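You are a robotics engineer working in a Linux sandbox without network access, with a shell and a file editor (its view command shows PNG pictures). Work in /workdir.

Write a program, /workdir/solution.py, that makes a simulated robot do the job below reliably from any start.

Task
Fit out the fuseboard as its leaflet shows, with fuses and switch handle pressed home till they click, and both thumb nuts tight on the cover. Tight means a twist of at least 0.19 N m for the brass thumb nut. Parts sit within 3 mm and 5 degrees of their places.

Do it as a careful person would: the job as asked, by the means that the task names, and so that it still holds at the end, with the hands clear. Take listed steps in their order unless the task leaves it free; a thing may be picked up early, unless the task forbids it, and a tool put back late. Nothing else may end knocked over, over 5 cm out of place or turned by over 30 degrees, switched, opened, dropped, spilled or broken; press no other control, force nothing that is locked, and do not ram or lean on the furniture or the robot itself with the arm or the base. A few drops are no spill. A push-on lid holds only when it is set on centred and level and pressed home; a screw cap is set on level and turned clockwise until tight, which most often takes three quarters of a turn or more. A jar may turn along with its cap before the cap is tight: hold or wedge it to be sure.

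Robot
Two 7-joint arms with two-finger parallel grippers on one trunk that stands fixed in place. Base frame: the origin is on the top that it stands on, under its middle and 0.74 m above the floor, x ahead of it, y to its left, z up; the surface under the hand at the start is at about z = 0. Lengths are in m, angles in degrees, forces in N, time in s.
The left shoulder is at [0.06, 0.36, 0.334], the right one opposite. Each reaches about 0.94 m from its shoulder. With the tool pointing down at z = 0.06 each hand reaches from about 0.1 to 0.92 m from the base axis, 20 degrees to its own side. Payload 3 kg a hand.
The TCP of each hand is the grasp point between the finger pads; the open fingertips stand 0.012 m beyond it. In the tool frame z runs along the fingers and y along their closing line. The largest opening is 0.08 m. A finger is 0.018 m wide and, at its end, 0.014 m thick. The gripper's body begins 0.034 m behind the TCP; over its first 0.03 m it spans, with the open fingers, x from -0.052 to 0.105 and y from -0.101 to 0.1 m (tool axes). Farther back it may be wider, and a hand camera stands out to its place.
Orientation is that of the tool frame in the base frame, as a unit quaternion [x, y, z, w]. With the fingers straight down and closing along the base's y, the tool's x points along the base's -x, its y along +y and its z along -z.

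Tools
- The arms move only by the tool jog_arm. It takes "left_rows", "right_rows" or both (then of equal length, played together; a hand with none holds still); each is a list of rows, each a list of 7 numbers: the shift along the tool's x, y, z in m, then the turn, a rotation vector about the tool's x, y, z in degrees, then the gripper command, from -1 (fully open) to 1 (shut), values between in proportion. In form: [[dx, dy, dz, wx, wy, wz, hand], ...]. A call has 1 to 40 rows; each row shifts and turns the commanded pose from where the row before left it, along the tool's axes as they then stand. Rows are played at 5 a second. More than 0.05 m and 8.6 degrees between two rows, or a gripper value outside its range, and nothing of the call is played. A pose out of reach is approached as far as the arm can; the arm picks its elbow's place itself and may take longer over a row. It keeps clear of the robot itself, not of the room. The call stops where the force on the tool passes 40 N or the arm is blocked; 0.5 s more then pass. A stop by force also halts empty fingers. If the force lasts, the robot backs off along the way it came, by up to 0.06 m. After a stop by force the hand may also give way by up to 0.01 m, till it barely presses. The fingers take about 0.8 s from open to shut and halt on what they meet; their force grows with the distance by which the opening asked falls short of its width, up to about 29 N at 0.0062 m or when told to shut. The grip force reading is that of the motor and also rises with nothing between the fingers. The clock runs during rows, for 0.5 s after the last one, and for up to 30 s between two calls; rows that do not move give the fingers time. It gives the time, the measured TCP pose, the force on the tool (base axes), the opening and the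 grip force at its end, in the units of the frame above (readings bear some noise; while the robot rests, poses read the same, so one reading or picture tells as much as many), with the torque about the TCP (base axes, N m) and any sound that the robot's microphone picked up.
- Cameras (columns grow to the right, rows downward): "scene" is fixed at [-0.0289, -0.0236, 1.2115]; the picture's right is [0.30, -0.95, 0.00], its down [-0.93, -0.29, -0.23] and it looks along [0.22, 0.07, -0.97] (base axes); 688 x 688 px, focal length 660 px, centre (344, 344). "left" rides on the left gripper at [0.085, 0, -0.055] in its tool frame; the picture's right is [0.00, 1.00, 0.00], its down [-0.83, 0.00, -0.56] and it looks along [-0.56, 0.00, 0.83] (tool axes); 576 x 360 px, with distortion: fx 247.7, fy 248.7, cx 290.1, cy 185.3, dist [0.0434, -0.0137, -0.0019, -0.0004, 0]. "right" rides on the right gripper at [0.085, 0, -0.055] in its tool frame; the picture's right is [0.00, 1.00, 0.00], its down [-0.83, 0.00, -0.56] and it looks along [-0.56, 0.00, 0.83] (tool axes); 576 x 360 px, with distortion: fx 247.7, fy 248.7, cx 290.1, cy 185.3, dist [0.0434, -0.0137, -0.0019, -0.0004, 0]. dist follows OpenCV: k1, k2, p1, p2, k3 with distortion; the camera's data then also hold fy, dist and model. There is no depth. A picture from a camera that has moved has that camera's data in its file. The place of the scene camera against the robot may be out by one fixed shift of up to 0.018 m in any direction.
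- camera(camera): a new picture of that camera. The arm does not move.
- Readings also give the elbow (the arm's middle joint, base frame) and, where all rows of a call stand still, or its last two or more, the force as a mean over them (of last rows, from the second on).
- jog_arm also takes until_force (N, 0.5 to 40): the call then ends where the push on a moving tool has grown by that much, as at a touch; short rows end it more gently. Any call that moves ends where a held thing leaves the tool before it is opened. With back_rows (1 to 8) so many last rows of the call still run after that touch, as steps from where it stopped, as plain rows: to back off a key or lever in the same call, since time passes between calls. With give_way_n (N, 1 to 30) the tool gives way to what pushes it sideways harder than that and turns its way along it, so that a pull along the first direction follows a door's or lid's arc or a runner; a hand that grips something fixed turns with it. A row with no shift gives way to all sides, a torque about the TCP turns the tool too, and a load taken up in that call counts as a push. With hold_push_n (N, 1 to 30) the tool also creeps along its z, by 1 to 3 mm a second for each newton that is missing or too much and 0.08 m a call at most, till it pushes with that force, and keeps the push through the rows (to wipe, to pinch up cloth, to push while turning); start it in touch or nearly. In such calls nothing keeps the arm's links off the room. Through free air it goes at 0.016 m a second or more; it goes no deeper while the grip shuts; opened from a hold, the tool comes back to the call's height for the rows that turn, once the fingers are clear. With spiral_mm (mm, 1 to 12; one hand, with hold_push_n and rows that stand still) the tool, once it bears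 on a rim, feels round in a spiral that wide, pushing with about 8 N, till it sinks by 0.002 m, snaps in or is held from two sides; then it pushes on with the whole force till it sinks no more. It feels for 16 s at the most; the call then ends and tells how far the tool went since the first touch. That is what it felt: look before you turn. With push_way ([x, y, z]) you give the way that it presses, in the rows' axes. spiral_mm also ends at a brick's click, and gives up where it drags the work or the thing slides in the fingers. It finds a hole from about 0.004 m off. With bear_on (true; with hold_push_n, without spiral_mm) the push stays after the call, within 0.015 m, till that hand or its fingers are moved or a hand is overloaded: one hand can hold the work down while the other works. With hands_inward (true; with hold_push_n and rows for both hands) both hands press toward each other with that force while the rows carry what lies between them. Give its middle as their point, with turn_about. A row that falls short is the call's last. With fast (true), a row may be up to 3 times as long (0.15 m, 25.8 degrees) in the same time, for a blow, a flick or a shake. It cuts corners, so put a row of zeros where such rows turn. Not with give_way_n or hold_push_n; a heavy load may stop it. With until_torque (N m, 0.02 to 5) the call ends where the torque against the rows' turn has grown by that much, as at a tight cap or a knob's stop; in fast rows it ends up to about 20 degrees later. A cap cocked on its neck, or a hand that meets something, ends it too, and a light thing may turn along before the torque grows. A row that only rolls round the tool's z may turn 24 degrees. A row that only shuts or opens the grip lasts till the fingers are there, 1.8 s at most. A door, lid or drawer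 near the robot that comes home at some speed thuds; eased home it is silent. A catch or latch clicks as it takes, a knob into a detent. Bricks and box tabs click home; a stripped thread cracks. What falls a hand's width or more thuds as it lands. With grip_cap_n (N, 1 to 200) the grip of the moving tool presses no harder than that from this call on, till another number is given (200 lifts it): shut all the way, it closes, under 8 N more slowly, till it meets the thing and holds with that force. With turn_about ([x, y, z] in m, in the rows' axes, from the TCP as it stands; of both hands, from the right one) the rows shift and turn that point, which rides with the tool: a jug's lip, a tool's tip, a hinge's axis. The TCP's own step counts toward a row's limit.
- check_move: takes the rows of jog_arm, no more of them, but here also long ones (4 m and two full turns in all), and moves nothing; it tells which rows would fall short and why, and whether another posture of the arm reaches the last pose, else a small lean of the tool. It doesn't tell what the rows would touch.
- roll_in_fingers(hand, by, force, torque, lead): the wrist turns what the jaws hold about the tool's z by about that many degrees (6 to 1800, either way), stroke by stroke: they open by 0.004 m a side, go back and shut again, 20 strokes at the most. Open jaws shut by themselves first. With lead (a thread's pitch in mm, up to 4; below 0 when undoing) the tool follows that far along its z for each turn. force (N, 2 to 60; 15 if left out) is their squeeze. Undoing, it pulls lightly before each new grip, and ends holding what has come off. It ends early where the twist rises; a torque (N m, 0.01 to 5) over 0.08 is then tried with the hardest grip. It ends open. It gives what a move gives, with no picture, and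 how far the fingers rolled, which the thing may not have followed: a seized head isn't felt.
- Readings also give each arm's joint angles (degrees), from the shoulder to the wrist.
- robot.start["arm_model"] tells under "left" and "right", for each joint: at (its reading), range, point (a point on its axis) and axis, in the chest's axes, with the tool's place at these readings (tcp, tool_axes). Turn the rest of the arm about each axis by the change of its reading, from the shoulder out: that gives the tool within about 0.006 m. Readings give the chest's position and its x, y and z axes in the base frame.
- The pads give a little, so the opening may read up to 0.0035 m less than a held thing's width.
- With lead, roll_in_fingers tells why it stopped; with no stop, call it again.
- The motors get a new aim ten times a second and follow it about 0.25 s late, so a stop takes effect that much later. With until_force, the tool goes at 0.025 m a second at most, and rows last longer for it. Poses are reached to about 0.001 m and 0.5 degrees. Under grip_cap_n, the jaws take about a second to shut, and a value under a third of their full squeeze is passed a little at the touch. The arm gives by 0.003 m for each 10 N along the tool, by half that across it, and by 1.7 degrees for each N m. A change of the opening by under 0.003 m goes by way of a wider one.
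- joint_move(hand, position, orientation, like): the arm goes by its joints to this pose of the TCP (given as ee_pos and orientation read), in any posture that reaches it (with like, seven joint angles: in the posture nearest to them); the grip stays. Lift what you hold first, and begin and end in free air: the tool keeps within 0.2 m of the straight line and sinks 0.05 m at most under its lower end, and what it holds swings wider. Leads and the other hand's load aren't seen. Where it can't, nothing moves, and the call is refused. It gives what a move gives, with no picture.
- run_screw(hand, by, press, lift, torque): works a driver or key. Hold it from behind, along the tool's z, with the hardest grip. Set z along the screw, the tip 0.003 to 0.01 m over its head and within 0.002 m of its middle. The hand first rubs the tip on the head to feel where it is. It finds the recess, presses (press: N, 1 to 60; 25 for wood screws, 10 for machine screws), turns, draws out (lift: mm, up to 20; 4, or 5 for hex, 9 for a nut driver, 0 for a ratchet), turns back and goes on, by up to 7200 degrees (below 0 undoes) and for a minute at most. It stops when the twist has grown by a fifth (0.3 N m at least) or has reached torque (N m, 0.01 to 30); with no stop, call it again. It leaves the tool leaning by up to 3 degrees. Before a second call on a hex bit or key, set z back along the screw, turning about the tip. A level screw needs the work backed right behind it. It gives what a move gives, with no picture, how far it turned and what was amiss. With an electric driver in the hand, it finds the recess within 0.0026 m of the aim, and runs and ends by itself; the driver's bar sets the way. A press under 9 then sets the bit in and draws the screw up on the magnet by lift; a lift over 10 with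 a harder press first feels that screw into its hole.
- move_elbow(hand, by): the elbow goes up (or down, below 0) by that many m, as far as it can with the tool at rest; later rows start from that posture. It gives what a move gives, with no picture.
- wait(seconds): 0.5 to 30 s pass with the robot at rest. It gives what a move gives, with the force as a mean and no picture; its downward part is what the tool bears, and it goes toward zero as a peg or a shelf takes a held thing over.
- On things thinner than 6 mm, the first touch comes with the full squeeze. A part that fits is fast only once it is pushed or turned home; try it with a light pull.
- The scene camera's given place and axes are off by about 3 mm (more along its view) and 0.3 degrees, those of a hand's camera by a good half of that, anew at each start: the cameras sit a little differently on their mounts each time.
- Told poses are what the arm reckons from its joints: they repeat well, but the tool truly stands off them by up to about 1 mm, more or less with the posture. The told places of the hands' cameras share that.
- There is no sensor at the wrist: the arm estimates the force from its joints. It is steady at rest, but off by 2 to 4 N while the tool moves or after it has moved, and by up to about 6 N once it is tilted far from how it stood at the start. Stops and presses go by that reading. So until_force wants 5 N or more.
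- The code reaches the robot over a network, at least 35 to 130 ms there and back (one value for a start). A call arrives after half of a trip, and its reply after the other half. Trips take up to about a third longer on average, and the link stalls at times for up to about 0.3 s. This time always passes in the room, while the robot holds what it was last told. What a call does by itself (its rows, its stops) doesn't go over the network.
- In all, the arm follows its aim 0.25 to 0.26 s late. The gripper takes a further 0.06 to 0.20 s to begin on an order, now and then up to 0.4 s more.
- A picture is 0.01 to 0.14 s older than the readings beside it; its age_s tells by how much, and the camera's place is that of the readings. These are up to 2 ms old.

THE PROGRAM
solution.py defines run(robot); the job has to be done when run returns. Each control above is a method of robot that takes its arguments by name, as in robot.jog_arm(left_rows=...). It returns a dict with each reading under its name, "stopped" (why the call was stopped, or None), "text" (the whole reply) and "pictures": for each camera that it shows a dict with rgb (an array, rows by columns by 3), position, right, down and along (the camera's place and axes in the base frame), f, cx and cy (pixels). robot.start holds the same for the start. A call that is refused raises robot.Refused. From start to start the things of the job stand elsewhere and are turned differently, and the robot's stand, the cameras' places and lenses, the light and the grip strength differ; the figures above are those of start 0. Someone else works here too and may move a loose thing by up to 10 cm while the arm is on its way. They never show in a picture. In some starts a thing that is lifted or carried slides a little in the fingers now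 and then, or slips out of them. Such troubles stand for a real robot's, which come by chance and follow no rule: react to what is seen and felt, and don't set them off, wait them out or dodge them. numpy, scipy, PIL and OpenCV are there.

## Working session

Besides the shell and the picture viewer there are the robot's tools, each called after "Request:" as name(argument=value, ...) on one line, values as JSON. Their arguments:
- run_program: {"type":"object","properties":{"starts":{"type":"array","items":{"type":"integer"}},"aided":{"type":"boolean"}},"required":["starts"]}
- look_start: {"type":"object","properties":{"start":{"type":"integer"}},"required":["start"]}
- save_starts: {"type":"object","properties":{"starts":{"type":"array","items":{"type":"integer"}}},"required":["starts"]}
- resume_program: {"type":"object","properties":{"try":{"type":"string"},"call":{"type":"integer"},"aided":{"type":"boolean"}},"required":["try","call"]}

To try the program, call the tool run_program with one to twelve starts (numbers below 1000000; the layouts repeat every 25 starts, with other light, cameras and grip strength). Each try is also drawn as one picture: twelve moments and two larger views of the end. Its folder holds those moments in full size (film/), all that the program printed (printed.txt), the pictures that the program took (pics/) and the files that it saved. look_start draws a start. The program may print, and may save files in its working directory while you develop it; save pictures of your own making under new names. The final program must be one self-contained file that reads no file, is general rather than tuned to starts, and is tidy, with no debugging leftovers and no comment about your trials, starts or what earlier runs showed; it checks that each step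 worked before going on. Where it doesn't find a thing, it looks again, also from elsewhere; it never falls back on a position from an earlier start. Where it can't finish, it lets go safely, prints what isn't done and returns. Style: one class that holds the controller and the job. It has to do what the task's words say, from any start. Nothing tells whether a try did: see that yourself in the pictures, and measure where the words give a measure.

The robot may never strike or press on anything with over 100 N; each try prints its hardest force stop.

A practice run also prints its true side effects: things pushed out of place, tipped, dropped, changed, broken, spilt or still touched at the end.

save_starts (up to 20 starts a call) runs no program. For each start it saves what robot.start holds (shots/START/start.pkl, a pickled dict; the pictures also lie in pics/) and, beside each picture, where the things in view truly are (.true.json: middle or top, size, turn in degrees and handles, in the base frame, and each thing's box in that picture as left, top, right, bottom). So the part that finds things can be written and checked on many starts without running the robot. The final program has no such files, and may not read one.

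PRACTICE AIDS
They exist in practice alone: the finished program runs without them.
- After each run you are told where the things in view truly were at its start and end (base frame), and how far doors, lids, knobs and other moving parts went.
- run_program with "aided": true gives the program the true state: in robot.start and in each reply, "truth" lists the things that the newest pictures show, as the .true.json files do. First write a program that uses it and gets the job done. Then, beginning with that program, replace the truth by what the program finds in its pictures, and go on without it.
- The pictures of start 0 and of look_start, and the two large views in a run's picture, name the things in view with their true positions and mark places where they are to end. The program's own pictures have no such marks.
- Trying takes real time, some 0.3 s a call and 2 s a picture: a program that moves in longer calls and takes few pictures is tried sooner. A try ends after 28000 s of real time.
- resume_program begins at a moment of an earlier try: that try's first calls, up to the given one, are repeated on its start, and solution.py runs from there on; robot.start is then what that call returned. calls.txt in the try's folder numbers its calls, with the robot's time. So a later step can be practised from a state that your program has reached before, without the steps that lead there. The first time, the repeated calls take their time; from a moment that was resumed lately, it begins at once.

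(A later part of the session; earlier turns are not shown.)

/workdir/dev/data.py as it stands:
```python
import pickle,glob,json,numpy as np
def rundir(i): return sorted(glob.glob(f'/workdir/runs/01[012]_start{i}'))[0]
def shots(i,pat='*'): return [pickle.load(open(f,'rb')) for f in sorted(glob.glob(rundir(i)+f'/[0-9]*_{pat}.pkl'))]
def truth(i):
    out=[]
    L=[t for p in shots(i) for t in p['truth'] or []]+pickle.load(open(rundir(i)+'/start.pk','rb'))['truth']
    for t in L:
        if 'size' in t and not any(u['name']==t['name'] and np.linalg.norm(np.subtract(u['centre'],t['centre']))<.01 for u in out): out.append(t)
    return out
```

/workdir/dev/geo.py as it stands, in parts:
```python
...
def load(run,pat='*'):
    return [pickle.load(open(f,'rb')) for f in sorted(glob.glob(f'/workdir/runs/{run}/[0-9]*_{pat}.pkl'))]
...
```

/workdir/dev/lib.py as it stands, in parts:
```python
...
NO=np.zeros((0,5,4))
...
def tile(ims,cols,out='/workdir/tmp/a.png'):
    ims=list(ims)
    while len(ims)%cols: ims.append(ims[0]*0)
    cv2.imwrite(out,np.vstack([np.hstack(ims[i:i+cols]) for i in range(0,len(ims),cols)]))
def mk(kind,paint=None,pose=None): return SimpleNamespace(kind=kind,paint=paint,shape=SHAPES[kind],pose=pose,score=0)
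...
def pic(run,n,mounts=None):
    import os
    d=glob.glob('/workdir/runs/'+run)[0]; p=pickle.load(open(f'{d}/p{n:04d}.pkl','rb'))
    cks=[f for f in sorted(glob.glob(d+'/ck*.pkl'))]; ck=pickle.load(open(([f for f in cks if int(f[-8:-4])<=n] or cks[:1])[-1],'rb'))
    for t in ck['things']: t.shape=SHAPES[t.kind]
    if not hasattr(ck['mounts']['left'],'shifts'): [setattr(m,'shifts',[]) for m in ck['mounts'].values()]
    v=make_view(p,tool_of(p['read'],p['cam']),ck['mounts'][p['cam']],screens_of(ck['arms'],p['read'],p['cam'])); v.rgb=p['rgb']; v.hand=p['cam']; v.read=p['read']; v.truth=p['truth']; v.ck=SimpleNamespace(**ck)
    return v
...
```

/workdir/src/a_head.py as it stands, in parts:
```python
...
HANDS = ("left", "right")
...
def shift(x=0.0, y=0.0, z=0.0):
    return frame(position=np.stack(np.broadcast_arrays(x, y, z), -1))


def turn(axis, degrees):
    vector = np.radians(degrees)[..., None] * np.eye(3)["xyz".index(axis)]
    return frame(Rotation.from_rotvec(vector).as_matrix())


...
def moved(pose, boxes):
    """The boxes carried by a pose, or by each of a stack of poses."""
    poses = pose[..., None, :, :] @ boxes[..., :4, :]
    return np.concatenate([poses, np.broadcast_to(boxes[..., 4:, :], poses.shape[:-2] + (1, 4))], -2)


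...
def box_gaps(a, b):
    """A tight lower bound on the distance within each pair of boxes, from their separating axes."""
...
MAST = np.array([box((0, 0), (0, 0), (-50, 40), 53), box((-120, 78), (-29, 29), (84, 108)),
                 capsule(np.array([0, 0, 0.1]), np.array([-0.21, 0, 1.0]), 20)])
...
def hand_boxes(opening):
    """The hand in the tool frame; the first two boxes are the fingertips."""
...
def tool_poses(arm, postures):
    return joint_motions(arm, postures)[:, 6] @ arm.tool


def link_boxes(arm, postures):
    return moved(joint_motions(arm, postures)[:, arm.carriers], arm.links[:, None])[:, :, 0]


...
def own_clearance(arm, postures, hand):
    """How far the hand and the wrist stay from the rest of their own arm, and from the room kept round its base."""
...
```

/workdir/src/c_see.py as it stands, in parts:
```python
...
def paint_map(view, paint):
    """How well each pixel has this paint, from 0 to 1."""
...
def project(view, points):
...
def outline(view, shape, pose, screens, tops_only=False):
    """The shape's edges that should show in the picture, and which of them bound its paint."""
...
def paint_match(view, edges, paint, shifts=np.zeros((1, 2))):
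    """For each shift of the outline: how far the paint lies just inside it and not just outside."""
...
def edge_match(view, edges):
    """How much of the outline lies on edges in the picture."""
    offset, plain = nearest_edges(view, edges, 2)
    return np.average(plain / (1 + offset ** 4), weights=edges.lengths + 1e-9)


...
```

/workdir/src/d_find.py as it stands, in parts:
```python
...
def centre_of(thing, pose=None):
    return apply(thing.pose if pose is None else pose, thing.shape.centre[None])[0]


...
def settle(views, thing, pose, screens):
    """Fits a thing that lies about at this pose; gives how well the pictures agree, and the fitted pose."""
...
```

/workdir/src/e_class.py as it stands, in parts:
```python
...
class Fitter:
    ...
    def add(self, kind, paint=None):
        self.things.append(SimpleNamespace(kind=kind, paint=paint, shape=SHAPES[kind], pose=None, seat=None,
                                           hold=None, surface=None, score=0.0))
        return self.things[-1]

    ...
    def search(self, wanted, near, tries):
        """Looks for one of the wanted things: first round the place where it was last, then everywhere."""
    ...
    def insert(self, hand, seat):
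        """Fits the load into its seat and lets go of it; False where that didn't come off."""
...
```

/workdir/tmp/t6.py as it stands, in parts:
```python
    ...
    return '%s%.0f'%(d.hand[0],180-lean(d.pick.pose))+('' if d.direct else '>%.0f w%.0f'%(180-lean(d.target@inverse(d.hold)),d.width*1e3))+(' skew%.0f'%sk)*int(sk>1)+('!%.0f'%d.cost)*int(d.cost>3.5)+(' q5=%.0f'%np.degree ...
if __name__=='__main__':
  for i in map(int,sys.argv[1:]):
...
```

```bash
cd /workdir; ls runs/021_start1 | grep -v "^p0\|^ck" ; sed -n '480,492p' runs/021_start1/calls.txt | cut -c1-400; python dev/sum.py 021_start1 484 506 200
```

```text
calls.txt
film
film.png
log.txt
pics
printed.txt
solution.py
480 750.1 s jog_arm
481 750.8 s jog_arm
482 751.8 s jog_arm
483 753.2 s jog_arm
484 753.2 s camera
485 754.5 s jog_arm
486 762.1 s joint_move
487 763.1 s jog_arm
488 769.5 s joint_move
489 770.2 s jog_arm
490 776.7 s joint_move
491 777.4 s jog_arm
492 784.0 s joint_move
< measure_board (284.6 -0.3 -0.3 y-90.1 l0.1)  score 0.64
< is_seated True  <brown cover (284.2 29.5 58.5 y89.7 l0.0) 0.74>TRUE err [-0.8 -1.5 -0. ] yaw -90.0 tilt 0 z [0.058 0.123]
#485 t754 l 3  (283.9 30.9 223.7 y90.2 l179.6) F [-0.2 -0.9 0.9] Tz -0.19 w23.8
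< insert True
< install <brown cover (284.2 29.5 58.5 y89.7 l0.0) 0.74> 1.4s
CHECKPOINT 485
> install nut brass -140
< plan_next_move <plan left c1.4 pick(217.5 -240.5 16.8 y30.0 l180.0) hold(-0.0 -0.0 16.5 y30.0 l180.0) open 35.8 to(284.7 139.5 114.3 y89.7 l0.0)> 2.8s
> fetch <brass nut (217.5 -240.5 0.3 y0.0 l0.0) 0.84> <plan left c1.4 pick(217.5 -240.5 16.8 y30.0 l180.0) hold(-0.0 -0.0 16.5 y30.0 l180.0) open 35.8 to(284.7 139.5 114.3 y89.7 l0.0)>
#486 t762 joint r   (147.3 -885.4 290.1 y144.6 l179.7) F [1.6 -0.9 -0.9] Tz -0.05 w52.4
#487 t763 l 1  (283.9 30.8 223.4 y90.2 l179.6) F [-0.4 -0.8 1.2] Tz -0.13 w35.7
REFUSED joint_move it found no way there; nothing moved
TRAVEL FAILED left [ 75.  22.  -0. 111.   0.  47. -75.] from [ 54. -16.   2. 154.   1.  42. -35.]
< fetch False
< plan_next_move <plan left c1.4 pick(217.5 -240.5 16.8 y45.0 l180.0) hold(-0.0 -0.0 16.5 y45.0 l180.0) open 35.8 to(284.7 139.5 114.3 y59.7 l0.0)> 2.4s
> fetch <brass nut (217.5 -240.5 0.3 y0.0 l0.0) 0.84> <plan left c1.4 pick(217.5 -240.5 16.8 y45.0 l180.0) hold(-0.0 -0.0 16.5 y45.0 l180.0) open 35.8 to(284.7 139.5 114.3 y59.7 l0.0)>
#488 t770 joint r   (147.3 -885.4 290.1 y144.6 l179.7) F [1.3 -1.0 -0.8] Tz -0.04 w52.4
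#489 t770 l 1  (283.9 30.8 223.5 y90.2 l179.6) F [-0.7 -0.8 1.3] Tz -0.11 w35.7
REFUSED joint_move it found no way there; nothing moved
TRAVEL FAILED left [ 73.  22.   3. 111.  -1.  47. -59.] from [ 54. -16.   2. 154.   1.  42. -35.]
< fetch False
< plan_next_move <plan left c1.4 pick(217.5 -240.5 16.8 y90.0 l180.0) hold(0.0 -0.0 16.5 y90.0 l180.0) open 35.8 to(284.7 139.5 114.3 y29.7 l0.0)> 2.6s
> fetch <brass nut (217.5 -240.5 0.3 y0.0 l0.0) 0.84> <plan left c1.4 pick(217.5 -240.5 16.8 y90.0 l180.0) hold(0.0 -0.0 16.5 y90.0 l180.0) open 35.8 to(284.7 139.5 114.3 y29.7 l0.0)>
#490 t777 joint r   (147.3 -885.4 290.1 y144.6 l179.8) F [1.1 -0.8 -0.4] Tz -0.04 w52.4
#491 t777 l 1  (283.9 30.8 223.4 y90.2 l179.6) F [-0.7 -0.8 1.4] Tz -0.21 w35.7
REFUSED joint_move it found no way there; nothing moved
TRAVEL FAILED left [ 75.  22.  -0. 111.   0.  47. -15.] from [ 54. -16.   2. 154.   1.  42. -35.]
< fetch False
< plan_next_move <plan left c1.5 pick(217.5 -240.5 16.8 y15.0 l180.0) hold(-0.0 -0.0 16.5 y15.0 l180.0) open 35.8 to(284.7 139.5 114.3 y89.7 l0.0)> 2.6s
> fetch <brass nut (217.5 -240.5 0.3 y0.0 l0.0) 0.84> <plan left c1.5 pick(217.5 -240.5 16.8 y15.0 l180.0) hold(-0.0 -0.0 16.5 y15.0 l180.0) open 35.8 to(284.7 139.5 114.3 y89.7 l0.0)>
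#492 t784 joint r   (147.3 -885.4 290.1 y144.6 l179.8) F [1.0 0.0 -0.7] Tz -0.01 w52.4
#493 t785 l 1  (283.9 30.8 223.5 y90.2 l179.6) F [-1.0 -0.6 1.4] Tz -0.13 w35.7
REFUSED joint_move it found no way there; nothing moved
TRAVEL FAILED left [ 73.  22.   3. 111.  -1.  47. -89.] from [ 54. -16.   2. 154.   1.  42. -35.]
< fetch False
< plan_next_move <plan left c1.6 pick(217.5 -240.5 16.8 y-90.0 l180.0) hold(-0.0 0.0 16.5 y-90.0 l180.0) open 35.8 to(284.7 139.5 114.3 y-150.3 l0.0)> 3.3s
> fetch <brass nut (217.5 -240.5 0.3 y0.0 l0.0) 0.84> <plan left c1.6 pick(217.5 -240.5 16.8 y-90.0 l180.0) hold(-0.0 0.0 16.5 y-90.0 l180.0) open 35.8 to(284.7 139.5 114.3 y-150.3 l0.0)>
#494 t792 joint r   (147.3 -885.4 290.1 y144.6 l179.8) F [0.9 -0.3 -0.6] Tz 0.03 w52.4
#495 t793 l 1  (283.9 30.8 223.4 y90.2 l179.6) F [-1.3 -0.6 2.2] Tz -0.08 w35.7
REFUSED joint_move it found no way there; nothing moved
TRAVEL FAILED left [  75.   22.   -0.  111.    0.   47. -195.] from [ 54. -16.   2. 154.   1.  42. -35.]
< fetch False
< plan_next_move <plan left c1.7 pick(217.5 -240.5 16.8 y-105.0 l180.0) hold(0.0 0.0 16.5 y-105.0 l180.0) open 35.8 to(284.7 139.5 114.3 y-150.3 l0.0)> 3.1s
> fetch <brass nut (217.5 -240.5 0.3 y0.0 l0.0) 0.84> <plan left c1.7 pick(217.5 -240.5 16.8 y-105.0 l180.0) hold(0.0 0.0 16.5 y-105.0 l180.0) open 35.8 to(284.7 139.5 114.3 y-150.3 l0.0)>
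#496 t800 joint r   (147.3 -885.4 290.1 y144.6 l179.8) F [1.1 -0.7 -0.3] Tz 0.15 w52.4
#497 t800 l 1  (283.9 30.8 223.4 y90.2 l179.6) F [-0.7 -0.2 1.8] Tz -0.06 w35.7
REFUSED joint_move it found no way there; nothing moved
TRAVEL FAILED left [  40.   28.   38.  110.  -22.   50. -195.] from [ 54. -16.   2. 154.   1.  42. -35.]
< fetch False
< plan_next_move <plan left c1.7 pick(218.7 -239.8 18.7 y30.0 l170.0) hold(-4.6 0.0 17.9 y30.4 l170.0) open 35.8 to(284.7 139.5 114.3 y119.7 l0.0)> 3.4s
> fetch <brass nut (217.5 -240.5 0.3 y0.0 l0.0) 0.84> <plan left c1.7 pick(218.7 -239.8 18.7 y30.0 l170.0) hold(-4.6 0.0 17.9 y30.4 l170.0) open 35.8 to(284.7 139.5 114.3 y119.7 l0.0)>
#498 t808 joint r   (147.3 -885.4 290.1 y144.6 l179.8) F [1.1 -0.1 -0.3] Tz 0.18 w52.4
#499 t808 l 1  (283.9 30.8 223.5 y90.2 l179.6) F [-1.3 -0.1 1.6] Tz -0.08 w35.7
REFUSED joint_move it found no way there; nothing moved
TRAVEL FAILED left [ 80.  24.  -2. 107. -11.  52. -65.] from [ 54. -16.   2. 154.   1.  42. -35.]
< fetch False
< plan_next_move <plan left c1.7 pick(218.5 -239.5 18.7 y45.0 l170.0) hold(-4.6 -0.0 17.9 y45.4 l170.0) open 35.8 to(284.7 139.5 114.3 y119.7 l0.0)> 3.5s
> fetch <brass nut (217.5 -240.5 0.3 y0.0 l0.0) 0.84> <plan left c1.7 pick(218.5 -239.5 18.7 y45.0 l170.0) hold(-4.6 -0.0 17.9 y45.4 l170.0) open 35.8 to(284.7 139.5 114.3 y119.7 l0.0)>
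#500 t816 joint r   (147.3 -885.4 290.1 y144.6 l179.8) F [0.8 -0.1 0.1] Tz 0.18 w52.4
#501 t817 l 1  (283.9 30.8 223.5 y90.2 l179.6) F [-1.7 -0.2 1.5] Tz -0.09 w35.7
REFUSED joint_move it found no way there; nothing moved
TRAVEL FAILED left [ 78.  26.   1. 104. -10.  56. -51.] from [ 54. -16.   2. 154.   1.  42. -35.]
< fetch False
< plan_next_move <plan left c1.8 pick(216.3 -241.2 18.7 y30.0 l170.0) hold(4.6 0.0 17.9 y30.4 l170.0) open 35.8 to(284.7 139.5 114.3 y-60.3 l0.0)> 4.3s
> fetch <brass nut (217.5 -240.5 0.3 y0.0 l0.0) 0.84> <plan left c1.8 pick(216.3 -241.2 18.7 y30.0 l170.0) hold(4.6 0.0 17.9 y30.4 l170.0) open 35.8 to(284.7 139.5 114.3 y-60.3 l0.0)>
#502 t825 joint r   (147.3 -885.4 290.1 y144.6 l179.8) F [1.2 -0.5 0.2] Tz 0.21 w52.4
#503 t826 l 1  (283.9 30.8 223.5 y90.2 l179.6) F [-1.6 -0.1 1.5] Tz -0.04 w35.7
#504 t828 joint l   (226.1 -235.9 184.9 y30.0 l169.9) F [0.0 -0.5 1.3] Tz 0.0 w35.7
obs <brass nut (216.8 -240.3 0.3 y0.0 l0.0) 0.73> moved 0.7 0.0
obs <brass nut (275.4 -425.2 -0.0 y0.0 l0.0) 0.75> moved 14.8 180.0
```

```bash
cd /workdir; export OMP_NUM_THREADS=1 OPENBLAS_NUM_THREADS=1; sed -i 's/link_boxes(arms\[k\],np.radians(r\[k+._joint angles.\])\[None\])\[0\]\[:4 if k==h else 6\]/link_boxes(arms[k],np.radians(r[k+"_joint angles"])[None])[0][:5 if k==h else 7]/' dev/lib.py; cat > tmp/w2.py <<'EOF'
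import sys; sys.path.insert(0,'dev')
from lib import *
import os
def gaps(arms,h,q,qo,w=.04):
    o=HANDS[h=='left']; A=np.concatenate([link_boxes(arms[h],q[None])[0],moved(tool_poses(arms[h],q[None])[0],hand_boxes(w))])
    B=np.concatenate([link_boxes(arms[o],qo[None])[0],arms[o].base,MAST,moved(tool_poses(arms[o],qo[None])[0],hand_boxes(w))])
    i,j=np.mgrid[:len(A),:len(B)].reshape(2,-1); g=box_gaps(A[i],B[j]); k=g.argmin(); return g[k]*1e3,i[k],j[k]
for run in sys.argv[1:]:
    d='runs/'+run; arms=pickle.load(open(sorted(glob.glob(d+'/ck*'))[0],'rb'))['arms']
    ps=sorted(glob.glob(d+'/p0*.pkl')+glob.glob(d+'/p1*.pkl')); ns=np.array([int(p[-8:-4]) for p in ps]); n=0; seen=set()
    for l in open(d+'/log.txt'):
        m=re.match(r'\s*#(\d+)',l)
        if m: n=int(m[1])
        m=re.search(r'TRAVEL FAILED (\w+) \[(.*)\] from \[(.*)\]',l)
        if m:
            h=m[1]; o=HANDS[h=='left']; q=np.radians(list(map(float,m[2].split()))); q0=np.radians(list(map(float,m[3].split())))
            r=pickle.load(open(ps[np.searchsorted(ns,n)],'rb'))['read']; qo=np.radians(r[o+'_joint angles'])
            key=tuple((np.degrees(q[:2])//6).tolist())
            if key in seen: continue
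            seen.add(key)
            print(n,h[0],'goal gap %.0f %d %d'%gaps(arms,h,q,qo),'path %.0f %d %d'%min(gaps(arms,h,x,qo) for x in np.linspace(q0,q,12)),'own %.0f'%(own_clearance(arms[h],q[None],hand_boxes(.04))[0]*1e3),tool_poses(arms[h],q[None])[0,:3,3],np.degrees(qo).round(0)[:4])
    ok=[]
    L=open(d+'/log.txt').read()
    for p,n in zip(ps,ns):
        if re.search(r'#%d t\d+ joint'%(n-1),L):
            P=pickle.load(open(p,'rb')); r=P['read']; h=P['cam']; o=HANDS[h=='left']
            ok.append((*gaps(arms,h,np.radians(r[h+'_joint angles']),np.radians(r[o+'_joint angles'])),n))
    print('OK',[('%.0f %d %d #%d'%x) for x in sorted(ok)[:8]])
EOF
python tmp/w2.py 021_start0 021_start1 021_start20
```

```text
67 l goal gap 70 17 1 path 70 17 1 own 30 [ 0.302 -0.388  0.187] [-17.  -0. -64. 125.]
144 l goal gap -8 17 1 path -8 17 1 own 30 [ 0.154 -0.175  0.186] [-22.  -0. -58. 125.]
146 l goal gap -18 17 1 path -18 17 1 own 30 [ 0.147 -0.175  0.188] [-22.  -0. -58. 125.]
OK ['83 12 1 #28', '111 6 12 #30', '135 6 2 #24', '138 7 11 #37', '157 11 12 #11', '207 10 11 #35', '211 3 12 #236', '225 1 12 #22']
38 l goal gap 23 16 5 path -2 14 6 own 30 [ 0.351 -0.406  0.175] [ 65. -11. -80. 144.]
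365 r goal gap -4 17 1 path -4 17 1 own 30 [0.193 0.247 0.186] [-60.   0. -21. 125.]
497 l goal gap -5 17 1 path -5 17 1 own 30 [ 0.219 -0.239  0.183] [-28.   0. -53. 125.]
499 l goal gap -17 17 1 path -17 17 1 own 30 [ 0.211 -0.248  0.19 ] [-28.   0. -53. 125.]
577 l goal gap 51 6 1 path 51 6 1 own 30 [ 0.277 -0.415  0.18 ] [-26.   0. -54. 125.]
579 l goal gap 57 12 0 path 57 12 0 own 30 [ 0.281 -0.414  0.18 ] [-26.   0. -54. 125.]
585 l goal gap 19 6 1 path 19 6 1 own 30 [ 0.266 -0.427  0.179] [-26.   0. -54. 125.]
587 l goal gap 35 6 1 path 35 6 1 own 30 [ 0.286 -0.421  0.185] [-26.   0. -54. 125.]
590 l goal gap 46 12 1 path 46 12 1 own 30 [ 0.272 -0.419  0.192] [-26.   0. -54. 125.]
591 l goal gap 42 12 1 path 42 12 1 own 30 [ 0.284 -0.405  0.195] [-26.   0. -54. 125.]
593 l goal gap 61 12 1 path 61 12 1 own 30 [ 0.285 -0.406  0.184] [-26.   0. -54. 125.]
OK ['131 6 2 #23', '157 11 12 #10', '168 11 11 #34', '169 11 11 #27', '169 11 11 #29', '169 11 11 #36', '170 6 12 #625', '225 1 12 #8']
50 r goal gap 147 11 11 path 147 11 11 own 30 [0.279 0.051 0.182] [-80. -25.  -0. 140.]
160 l goal gap -81 6 6 path -97 16 6 own 30 [ 0.308 -0.397  0.184] [-38. -25.  36. 162.]
164 l goal gap -61 6 5 path -96 16 6 own 30 [ 0.311 -0.403  0.189] [-38. -25.  36. 162.]
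233 l goal gap 27 17 1 path 27 17 1 own 30 [ 0.224 -0.3    0.181] [-28.   0. -53. 125.]
235 l goal gap 2 17 1 path 2 17 1 own 30 [ 0.229 -0.295  0.188] [-28.   0. -53. 125.]
239 l goal gap 23 17 1 path 23 17 1 own 30 [ 0.229 -0.282  0.184] [-28.   0. -53. 125.]
242 l goal gap 29 15 1 path 29 15 1 own 30 [ 0.213 -0.278  0.188] [-28.   0. -53. 125.]
255 l goal gap 97 16 1 path 37 15 1 own 30 [ 0.399 -0.284  0.189] [-28.   0. -53. 125.]
OK ['117 6 12 #372', '138 6 2 #24', '146 15 1 #37', '156 11 12 #1169', '156 11 12 #984', '156 11 12 #1094', '157 11 12 #772', '157 11 12 #703']
```

```bash
cd /workdir; python dev/sum.py 021_start0 196 241 170 | grep -v "^ *<.*shield" | cut -c1-170 | head -70
```

```text
#196 t334 r 4  (217.5 47.9 184.3 y-121.6 l179.6) F [2.5 -1.7 -1.5] Tz -0.11 w63.6
< insert True 1.3s
CHECKPOINT 196
> install carrier red -110
< plan_next_move <plan rightDETOUR c2.7 pick(214.2 387.3 38.8 y-10.1 l152.0) hold(16.8 -0.0 35.0 y-90.0 l152.0) open 28.8 to(425.0 0.0 0.0 y60.0 l0.0)> 2.5s
> fetch <red carrier (212.7 387.6 0.0 y79.9 l0.0) 0.71> <plan rightDETOUR c2.7 pick(214.2 387.3 38.8 y-10.1 l152.0) hold(16.8 -0.0 35.0 y-90.0 l152.0) open 28.8 to(425.0 
#197 t340 joint l   (147.5 884.5 290.4 y-144.4 l179.9) F [-0.2 -2.3 0.4] Tz 0.0 w63.3
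#198 t341 r 1  (217.7 48.3 184.6 y-121.6 l179.7) F [1.5 -0.3 -0.6] Tz -0.07 w28.6
#199 t344 joint r   (240.5 382.8 185.4 y-9.8 l152.0) F [0.7 -0.5 1.1] Tz 0.07 w28.6
obs <red carrier (213.3 387.2 0.0 y80.1 l0.0) 0.76> moved 0.8 0.1
#202 t346 r 4  (214.7 387.4 79.4 y-9.9 l151.9) F [1.2 -0.5 1.4] Tz 0.0 w28.6
obs <red carrier (212.8 387.3 0.5 y79.9 l0.0) 0.73> moved 0.7 0.1
#204 t348 r 8 uf9 (214.2 386.7 39.5 y-9.9 l151.9) F [0.1 -0.7 1.3] Tz 0.06 w28.6
#205 t349 r 1  (214.2 386.7 39.5 y-9.9 l151.9) F [0.4 0.2 1.6] Tz 0.02 w17.3
#207 t350 r 2  (215.1 386.9 59.9 y-9.9 l152.0) F [-0.4 1.5 1.1] Tz 0.2 w17.3
#208 t352 r 5  (240.9 382.5 184.7 y-9.9 l151.9) F [-0.6 0.4 1.7] Tz -0.04 w17.3
< fetch True
> set_down right arr(1 4 4)
#209 t354 joint r   (451.0 -15.4 185.1 y-29.5 l151.8) F [0.7 1.8 -0.2] Tz 0.32 w17.3
< way_to <way (425.8 -0.7 39.6 y-29.8 l151.8)>
< measure_load <ns>  hold (17.7 -0.1 35.4 y-89.8 l151.8) score 0.68 TRUE err [ 0.2  0.3 -0.1] yaw 60.0 tilt 0 z [0.146 0.185]
#212 t356 r 4  (426.2 -0.7 69.6 y-29.4 l151.7) F [-1.9 0.6 1.1] Tz 0.11 w17.3
< measure_load <ns>  hold (17.7 -0.1 35.4 y-89.8 l151.8) score 0.64 TRUE err [0.4 0.1 0.4] yaw 60.0 tilt 0 z [0.03 0.069]
#214 t360 r 11 uf8 (426.4 -0.7 39.8 y-29.5 l151.8) F [1.0 1.9 1.4] Tz 0.12 w17.3 STOP stopped in row 11 (right hand): the force on the tool changed by as much as 
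#215 t361 r 1  (426.3 -0.7 39.8 y-29.5 l151.8) F [1.1 2.3 1.5] Tz 0.15 w17.3
#216 t362 r 1  (426.3 -0.7 39.8 y-29.5 l151.8) F [0.8 2.5 1.0] Tz 0.18 w29.3
#217 t363 r 5  (426.1 -1.0 79.9 y-29.5 l151.9) F [-2.1 -0.9 -0.5] Tz -0.09 w29.3
#218 t365 r 4  (450.2 -15.0 184.8 y-29.9 l152.1) F [0.8 0.0 1.6] Tz 0.08 w29.3
obs <red carrier (425.2 0.7 -0.0 y60.4 l0.0) 0.75> moved 0.7 0.4
obs <yellow carrier (438.3 190.1 0.3 y29.1 l0.0) 0.78> moved 0.8 0.5
< set_down True
< plan_next_move <plan right c0.4 pick(425.2 0.7 36.9 y-119.6 l180.0) hold(0.0 0.0 36.9 y-180.0 l180.0) open 51.7 to(300.7 185.1 63.7 y58.7 l0.0)>
> fetch <red carrier (425.2 0.7 -0.0 y60.4 l0.0) 0.75> <plan right c0.4 pick(425.2 0.7 36.9 y-119.6 l180.0) hold(0.0 0.0 36.9 y-180.0 l180.0) open 51.7 to(300.7 185.1 63.
#220 t366 r 1  (450.8 -14.5 184.8 y-30.4 l152.0) F [-0.2 -0.5 -0.1] Tz 0.1 w51.3
#221 t369 joint r   (425.0 0.6 185.6 y-119.4 l179.7) F [0.9 -0.6 0.5] Tz 0.04 w51.3
obs <red carrier (425.6 0.7 -0.1 y60.7 l0.0) 0.81> moved 0.5 0.3
obs <brass nut (553.8 -19.3 0.3 y-0.1 l0.0) 0.79> moved 0.2 0.0
#224 t371 r 4  (426.0 0.3 77.5 y-119.4 l179.7) F [3.6 0.5 0.0] Tz 0.15 w51.3
obs <red carrier (425.7 0.5 -0.1 y60.1 l0.0) 0.78> moved 0.3 0.6
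obs <brass nut (554.3 -19.5 0.2 y-0.1 l0.0) 0.83> moved 0.5 0.0
#226 t373 r 9 uf9 (425.8 0.6 37.0 y-119.9 l179.8) F [1.1 1.1 1.2] Tz 0.17 w51.3
#227 t375 r 1  (425.8 0.4 36.7 y-119.7 l179.9) F [0.5 0.2 1.8] Tz 0.17 w40.4
#229 t376 r 2  (425.3 0.2 56.4 y-119.9 l179.9) F [0.5 1.3 -0.7] Tz 0.03 w40.4
#230 t378 r 5  (424.8 1.5 183.2 y-119.7 l179.7) F [1.5 -1.8 1.2] Tz 0.11 w0.0 STOP stopped in row 5 (right hand): the held thing left the tool; the commanded pose
< fetch False
> search [<red carrier None 0.78>] [0.425 0.002 0.183] 0
#231 t379 l 1  (147.3 884.4 290.3 y-144.4 l180.0) F [1.0 -3.2 0.8] Tz -0.02 w0.0
#232 t383 joint r   (561.2 -511.8 222.2 y-167.1 l176.1) F [0.8 0.6 -0.2] Tz 0.04 w0.0
#233 t386 joint r   (147.2 -885.7 290.4 y144.4 l179.8) F [0.2 -0.1 0.8] Tz -0.06 w0.0
#234 t388 joint l   (575.3 505.1 295.9 y149.5 l161.2) F [-0.2 -1.2 0.3] Tz -0.04 w0.0
#235 t391 joint l   (422.4 -35.9 286.9 y85.3 l146.1) F [-2.0 -2.2 -0.9] Tz 0.14 w0.0
#237 t393 joint r   (148.3 -885.6 290.2 y144.4 l179.8) F [0.7 -0.1 -0.5] Tz 0.05 w0.0
#238 t396 joint l   (463.5 5.2 286.9 y-174.5 l146.1) F [1.3 -1.4 0.2] Tz -0.15 w0.0
obs <brown cover (477.3 372.1 0.1 y77.5 l0.0) 0.51> moved 1.2 0.0
obs <red carrier (517.3 -49.3 38.8 y-119.4 l180.0) 0.76>  NEW
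obs <blue carrier (551.6 168.6 0.1 y7.1 l0.0) 0.71> moved 0.2 0.0
obs <green carrier (367.2 380.8 -0.0 y-6.8 l0.0) 0.62> moved 1.1 0.5
obs <yellow carrier (438.7 189.5 0.3 y29.5 l0.0) 0.79> moved 0.7 0.4
obs <orange handle (222.2 -220.9 -0.1 y139.9 l0.0) 0.75> moved 0.5 2.1
obs <brass nut (554.0 -19.9 0.2 y-0.1 l0.0) 0.78> moved 0.5 0.0
obs <brass nut (437.8 -130.4 -0.1 y-0.1 l0.0) 0.78> moved 0.8 0.0
<None board (243.6 91.1 0.0 y-121.3 l0.0) 0.62>
<brown cover (477.3 372.1 0.1 y77.5 l0.0) 0.51>
<None rest (293.5 440.5 0.0 y90.0 l0.0) 0.00>
<None leaflet (692.8 84.9 0.0 y-89.3 l0.0) 0.00>
<red carrier (517.3 -49.3 38.8 y-119.4 l180.0) 0.76>
<blue carrier (551.6 168.6 0.1 y7.1 l0.0) 0.71>
<white carrier (231.1 155.9 21.7 y147.6 l3.1) 0.43>
<green carrier (367.2 380.8 -0.0 y-6.8 l0.0) 0.62>
<white carrier (284.8 619.2 0.3 y44.2 l0.0) 0.61>
```

```bash
cd /workdir; export OMP_NUM_THREADS=1 OPENBLAS_NUM_THREADS=1; grep -n "white carrier" runs/021_start20/log.txt | sed 's/  */ /g' | cut -c1-130 | head -44; grep "white carrier" runs/021_start0/log.txt | sed 's/  */ /g' | cut -c1-130 | head -8
```

```text
54: obs <white carrier (242.4 -93.4 22.6 y0.6 l4.8) 0.48> NEW 
56: obs <white carrier (405.9 257.6 0.2 y120.7 l0.0) 0.51> NEW 
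74: <white carrier (241.0 -93.5 22.6 y6.3 l4.8) 0.48> 
76: <white carrier (405.9 257.7 0.2 y120.5 l0.0) 0.51> 
405: <white carrier (241.0 -93.5 22.6 y6.3 l4.8) 0.48> 
407: <white carrier (405.9 257.7 0.2 y120.5 l0.0) 0.51> 
712: obs <white carrier (406.9 256.4 0.1 y121.1 l0.0) 0.59> moved 1.6 0.6 
716: obs <white carrier None 0.13> LOST
811: > plan_next_move [<white carrier (241.0 -93.5 22.6 y6.3 l4.8) 0.48>] (-46.0 0.0 63.7 y0.0 l0.0)
813: > search [<white carrier None 0.48>, <white carrier None 0.13>] [ 0.242 -0.095 0.042] 0
819: obs <white carrier (244.5 -92.0 67.5 y0.3 l4.7) 0.55> NEW 
821: obs <white carrier (95.5 80.5 0.0 y128.1 l0.0) 0.60> NEW 
838: <white carrier (244.5 -92.0 67.5 y0.3 l4.7) 0.55> 
840: <white carrier (95.5 80.5 0.0 y128.1 l0.0) 0.60> 
848: > plan_next_move [<white carrier (244.5 -92.0 67.5 y0.3 l4.7) 0.55>, <white carrier (95.5 80.5 0.0 y128.1 l0.0) 0.60>] (-46.0
850: > fetch <white carrier (244.5 -92.0 67.5 y0.3 l4.7) 0.55> <plan left c0.9 pick(242.2 -92.9 104.3 y-179.6 l178.7) hold(-2.3 -0
857: obs <white carrier None -0.03> LOST
860: > plan_next_move [<white carrier (95.5 80.5 0.0 y128.1 l0.0) 0.60>] (-46.0 0.0 63.7 y0.0 l0.0)
862: > fetch <white carrier (95.5 80.5 0.0 y128.1 l0.0) 0.60> <plan rightDETOUR c1.2 pick(95.6 80.6 38.5 y38.1 l170.0) hold(6.6 -0
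870: obs <white carrier (94.3 81.5 0.1 y127.6 l0.0) 0.69> moved 1.6 0.4 
874: obs <white carrier (95.1 80.8 0.4 y127.8 l0.0) 0.64> moved 1.0 0.2 
898: obs <white carrier (425.1 225.7 0.0 y-0.1 l0.0) 0.69> moved 0.7 0.1 
901: > plan_next_move [<white carrier (425.1 225.7 0.0 y-0.1 l0.0) 0.69>] (-46.0 0.0 63.7 y0.0 l0.0)
903: > fetch <white carrier (425.1 225.7 0.0 y-0.1 l0.0) 0.69> <plan right c0.5 pick(425.1 225.7 36.9 y-0.1 l180.0) hold(-0.0 0.0 
907: obs <white carrier (424.8 226.9 0.0 y0.3 l0.0) 0.70> moved 1.3 0.4 
911: obs <white carrier (424.7 226.8 -0.3 y0.3 l0.0) 0.67> moved 0.4 0.0 
915: > plan_next_move [<white carrier (424.7 226.8 -0.3 y0.3 l0.0) 0.67>] (-46.0 0.0 63.7 y0.0 l0.0)
917: > fetch <white carrier (424.7 226.8 -0.3 y0.3 l0.0) 0.67> <plan right c0.5 pick(424.7 226.8 36.6 y-179.7 l180.0) hold(0.0 0.0
921: obs <white carrier (410.8 257.1 38.8 y-58.7 l180.0) 0.49> NEW 
922: obs <white carrier (423.4 225.7 -0.2 y0.6 l0.0) 0.62> moved 1.7 0.2 
926: > plan_next_move [<white carrier (423.4 225.7 -0.2 y0.6 l0.0) 0.62>, <white carrier (410.8 257.1 38.8 y-58.7 l180.0) 0.49>] (
928: > fetch <white carrier (423.4 225.7 -0.2 y0.6 l0.0) 0.62> <plan rightDETOUR c1.0 pick(423.4 222.7 38.2 y-89.4 l180.0) hold(-3
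932: obs <white carrier (408.8 253.4 -0.0 y120.6 l0.0) 0.43> moved 39.1 180.0 
933: obs <white carrier (424.3 225.8 -0.2 y0.7 l0.0) 0.74> moved 1.0 0.2 
937: obs <white carrier (424.2 225.6 -0.2 y0.7 l0.0) 0.72> moved 0.3 0.0 
961: obs <white carrier (413.7 245.1 13.7 y121.2 l97.0) 0.62> moved 16.8 179.6 
962: obs <white carrier (450.0 150.3 0.0 y0.2 l0.0) 0.69> moved 0.3 0.2 
964: > plan_next_move [<white carrier (450.0 150.3 0.0 y0.2 l0.0) 0.69>, <white carrier (413.7 245.1 13.7 y121.2 l97.0) 0.62>] (-4
966: > fetch <white carrier (450.0 150.3 0.0 y0.2 l0.0) 0.69> <plan right c0.5 pick(450.0 150.3 36.9 y0.2 l180.0) hold(0.0 -0.0 36
970: obs <white carrier (413.5 246.1 13.8 y120.9 l97.0) 0.63> moved 1.1 0.4 
971: obs <white carrier (449.8 151.3 0.1 y0.1 l0.0) 0.71> moved 1.0 0.1 
975: obs <white carrier (414.0 245.2 13.9 y121.0 l97.0) 0.76> moved 1.1 0.1 
976: obs <white carrier (449.9 151.1 -0.2 y0.5 l0.0) 0.63> moved 0.3 0.3 
1008: > is_seated right <white carrier None 0.85> (-46.0 -0.0 63.7 y0.0 l0.0)
 obs <white carrier (231.0 155.9 21.7 y147.6 l3.1) 0.43> NEW 
 obs <white carrier (284.8 619.2 0.3 y44.1 l0.0) 0.61> NEW 
 <white carrier (231.1 155.9 21.7 y147.6 l3.1) 0.43> 
 <white carrier (284.8 619.2 0.3 y44.2 l0.0) 0.61> 
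 <white carrier (231.1 155.9 21.7 y147.6 l3.1) 0.43> 
 <white carrier (284.8 619.2 0.3 y44.2 l0.0) 0.61> 
 <white carrier (231.1 155.9 21.7 y147.6 l3.1) 0.43> 
 <white carrier (284.8 619.2 0.3 y44.2 l0.0) 0.61> 
```

```bash
cd /workdir; export OMP_NUM_THREADS=1 OPENBLAS_NUM_THREADS=1; cat > tmp/w3.py <<'EOF'
import sys; sys.path.insert(0,'dev')
from lib import *
def crop(v,pose,kind='carrier',R=45,sc=3,paint='white'):
    t=mk(kind,paint,pose); c=project(v,centre_of(t)[None])[0].round().astype(int)
    e=outline(v,t.shape,pose,NO,True)
    if e.share<.5 or (c<10).any() or (c>v.extent-10).any(): return None
    def cut(im): return cv2.resize(cv2.getRectSubPix(im,(2*R,2*R),tuple(map(float,c))),None,fx=sc,fy=sc,interpolation=cv2.INTER_CUBIC)
    a=cut(v.rgb[:,:,::-1].copy()); b=cut(np.dstack([np.uint8(paint_map(v,paint)*255)]*3))
    for u,bd in zip(e.pixels,e.bounds): cv2.circle(b,tuple(np.round((u-c+R)*sc).astype(int)),1,(0,255,0) if bd else (255,0,255),-1)
    s,p=settle([v],t,pose,NO); e=outline(v,t.shape,p,NO,True)
    cv2.putText(a,'%.2f e%.2f p%.2f'%(s,edge_match(v,e),paint_match(v,e,paint)[0]),(3,15),0,.55,(0,0,255),2)
    return np.vstack([a,b])
if __name__=='__main__':
    ims=[]
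    for run,ns,pose in (('021_start20',[321,323],shift(.4059,.2577)@turn('z',120.6)),('021_start20',range(2,37),shift(.0955,.0805)@turn('z',128.)),('021_start0',range(2,37),shift(.207,.604)@turn('z',-74.)),('021_start20',range(2,37),shift(.4059,.2577)@turn('z',120.6))):
        for n in ns:
            try: v=pic(run,n)
            except FileNotFoundError: continue
            c=crop(v,pose,R=34,sc=3)
            if c is not None: cv2.putText(c,str(n),(3,195),0,.55,(0,0,255),2); ims.append(c)
    tile(ims[:14],7)
EOF
python tmp/w3.py
```

```text
(no output)
```

View /workdir/tmp/a.png

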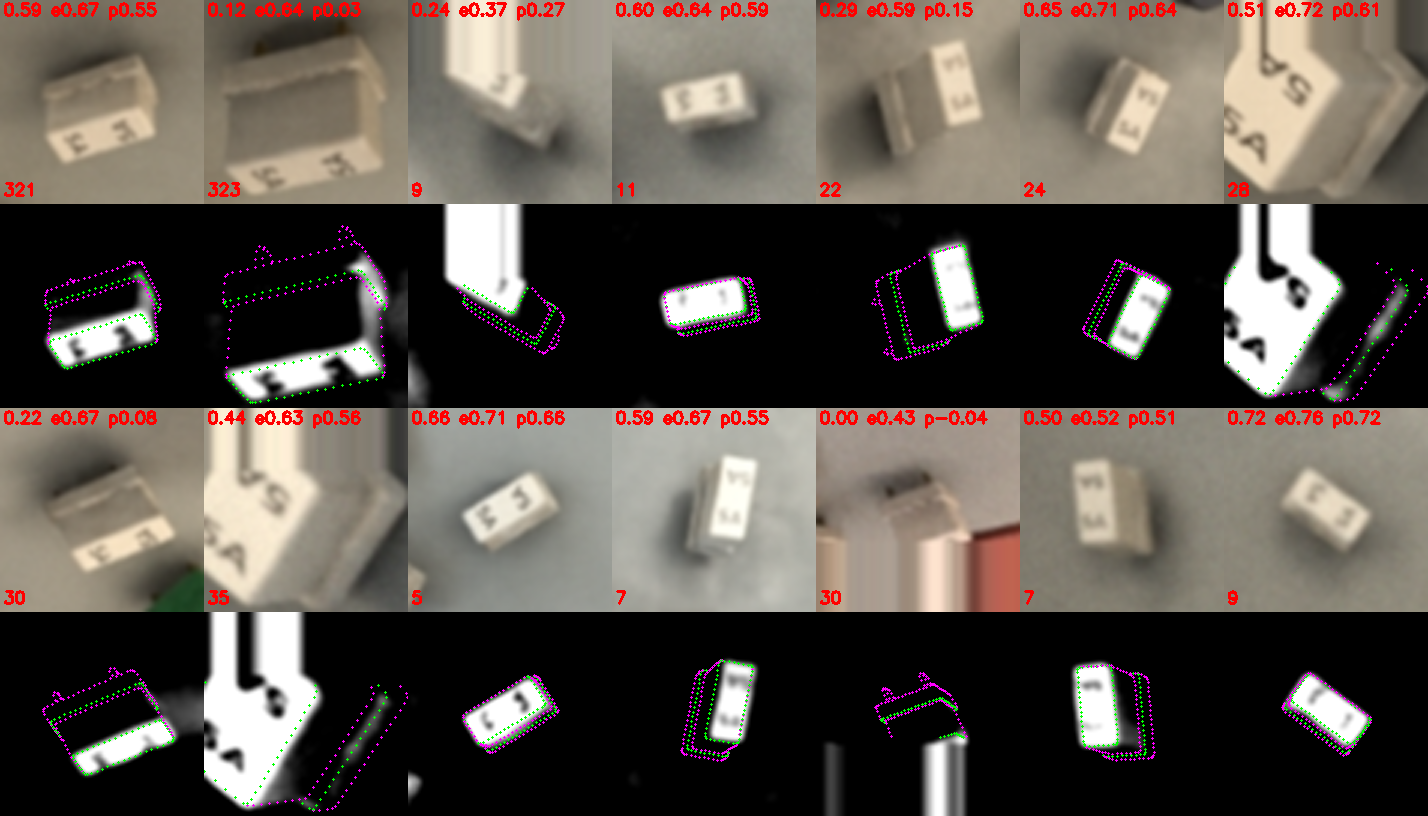

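```bash
cd /workdir; cat dev/data.py; for f in tmp/o1.py tmp/fake.py tmp/t3.py; do echo "## $f"; cat $f | cut -c1-220 | head -30; done
```

```text
import pickle,glob,json,numpy as np
def rundir(i): return sorted(glob.glob(f'/workdir/runs/01[012]_start{i}'))[0]
def shots(i,pat='*'): return [pickle.load(open(f,'rb')) for f in sorted(glob.glob(rundir(i)+f'/[0-9]*_{pat}.pkl'))]
def truth(i):
    out=[]
    L=[t for p in shots(i) for t in p['truth'] or []]+pickle.load(open(rundir(i)+'/start.pk','rb'))['truth']
    for t in L:
        if 'size' in t and not any(u['name']==t['name'] and np.linalg.norm(np.subtract(u['centre'],t['centre']))<.01 for u in out): out.append(t)
    return out
## tmp/o1.py
import sys; sys.path.insert(0,'/workdir/dev')
from geo import *
off=np.load('tmp/offL.npy')
P=load('005_start4','board')
a=np.radians(-88); ex=np.array([np.cos(a),np.sin(a),0]); ey=np.array([-np.sin(a),np.cos(a),0])
ims=[ortho(P[1],[.288,-.015,.06],ex,ey,(-.19,.19),(-.07,.07),.0002,off),ortho(P[1],[.288,-.015,.072],ex,ey,(-.19,.19),(-.035,.035),.0002,off),
 ortho(P[5],[.288,-.015,0],ex,np.array([0,0,1]),(-.19,.19),(.05,.125),.0002,off)]
cv2.imwrite('tmp/a.png',np.vstack(ims))
## tmp/fake.py
# dry run of the survey with a kinematic stand-in for the robot
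import pickle,sys,os,json,numpy as np
src=open('/workdir/solution.py').read(); G={}; exec(src,G)
class R:
    class Refused(Exception): pass
    def __init__(s,i):
        s.start=pickle.load(open(f'/workdir/shots/{i}/start.pkl','rb')); d=json.load(open(f'/workdir/shots/{i}/pics/000_scene.true.json')); s.start['truth']=[v for v in d.values() if isinstance(v,list) and v and isinstan
    def jog_arm(s,**k): return s.r
    def joint_move(s,hand,position,orientation,like):
        s.r=dict(s.r); s.r[hand+'_ee_pos']=position; s.r[hand+'_orientation']=orientation; s.r[hand+'_joint angles']=like; s.r['stopped']=None; return s.r
    def camera(s,camera): return dict(pictures={camera:{}},truth=[])
os.makedirs('/tmp/dry',exist_ok=True); os.chdir('/tmp/dry')
for i in map(int,sys.argv[1:]): print('--',i); G['run'](R(i))
## tmp/t3.py
import sys; sys.path.insert(0,'dev')
from lib import *
for i in map(int,sys.argv[1:]):
    t=time.time(); V,M=views_of(i); T=truth(i); B=bigs(i,V); W=kit()
    B[0].pose=fit_edges(V,SHAPES['board'],B[0].pose,[10,10,.01,.01,.01,4],NO,(3,3,2,2),mount_slack=np.array([1.5,1.5,1.5,.3,.3,.3]))
    t=time.time(); C=find_parts(V,W,B); s='%2d %.0fs n=%d '%(i,time.time()-t,len(C)); errs=[]
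    for w in W:
        if w.pose is None: s+=' MISSING %s %s'%(w.paint,w.kind); continue
        tr=[x for x in T if tname(x)==(w.kind,w.paint)]
        d=[np.linalg.norm(centre_of(w)-x['centre']) for x in tr]; k=int(np.argmin(d)) if d else 0
        if not d or (d[k]>.006 and w.kind=='nut' and len(tr)<2): s+=' (%s %.2f ?)'%(w.kind,w.score); continue
        if d[k]>.005 or abs(lean(w.pose)-tr[k]['tilt'])>10: s+=' BAD %s %s d=%.0f lean %.0f/%.0f sc %.2f;'%(w.paint,w.kind,d[k]*1000,lean(w.pose),tr[k]['tilt'],w.score)
        errs.append(d[k]*1000)
    false=[c[0] for c in C if min(np.linalg.norm(centre_of(c[1],c[2])-centre_of(w)) for w in W if w.pose is not None)>.025]
    s+=' err %.1f/%.1f low '%(np.median(errs),max(errs))+' '.join('%s-%s %.2f'%(w.paint,w.kind,w.score) for w in sorted(W,key=lambda w:w.score)[:2])+' false %.2f'%max(false+[0])
    pickle.dump([(w.kind,w.paint,w.pose) for w in B+W],open(f'tmp/world{i}.pkl','wb'))
    print(s,flush=True)
```

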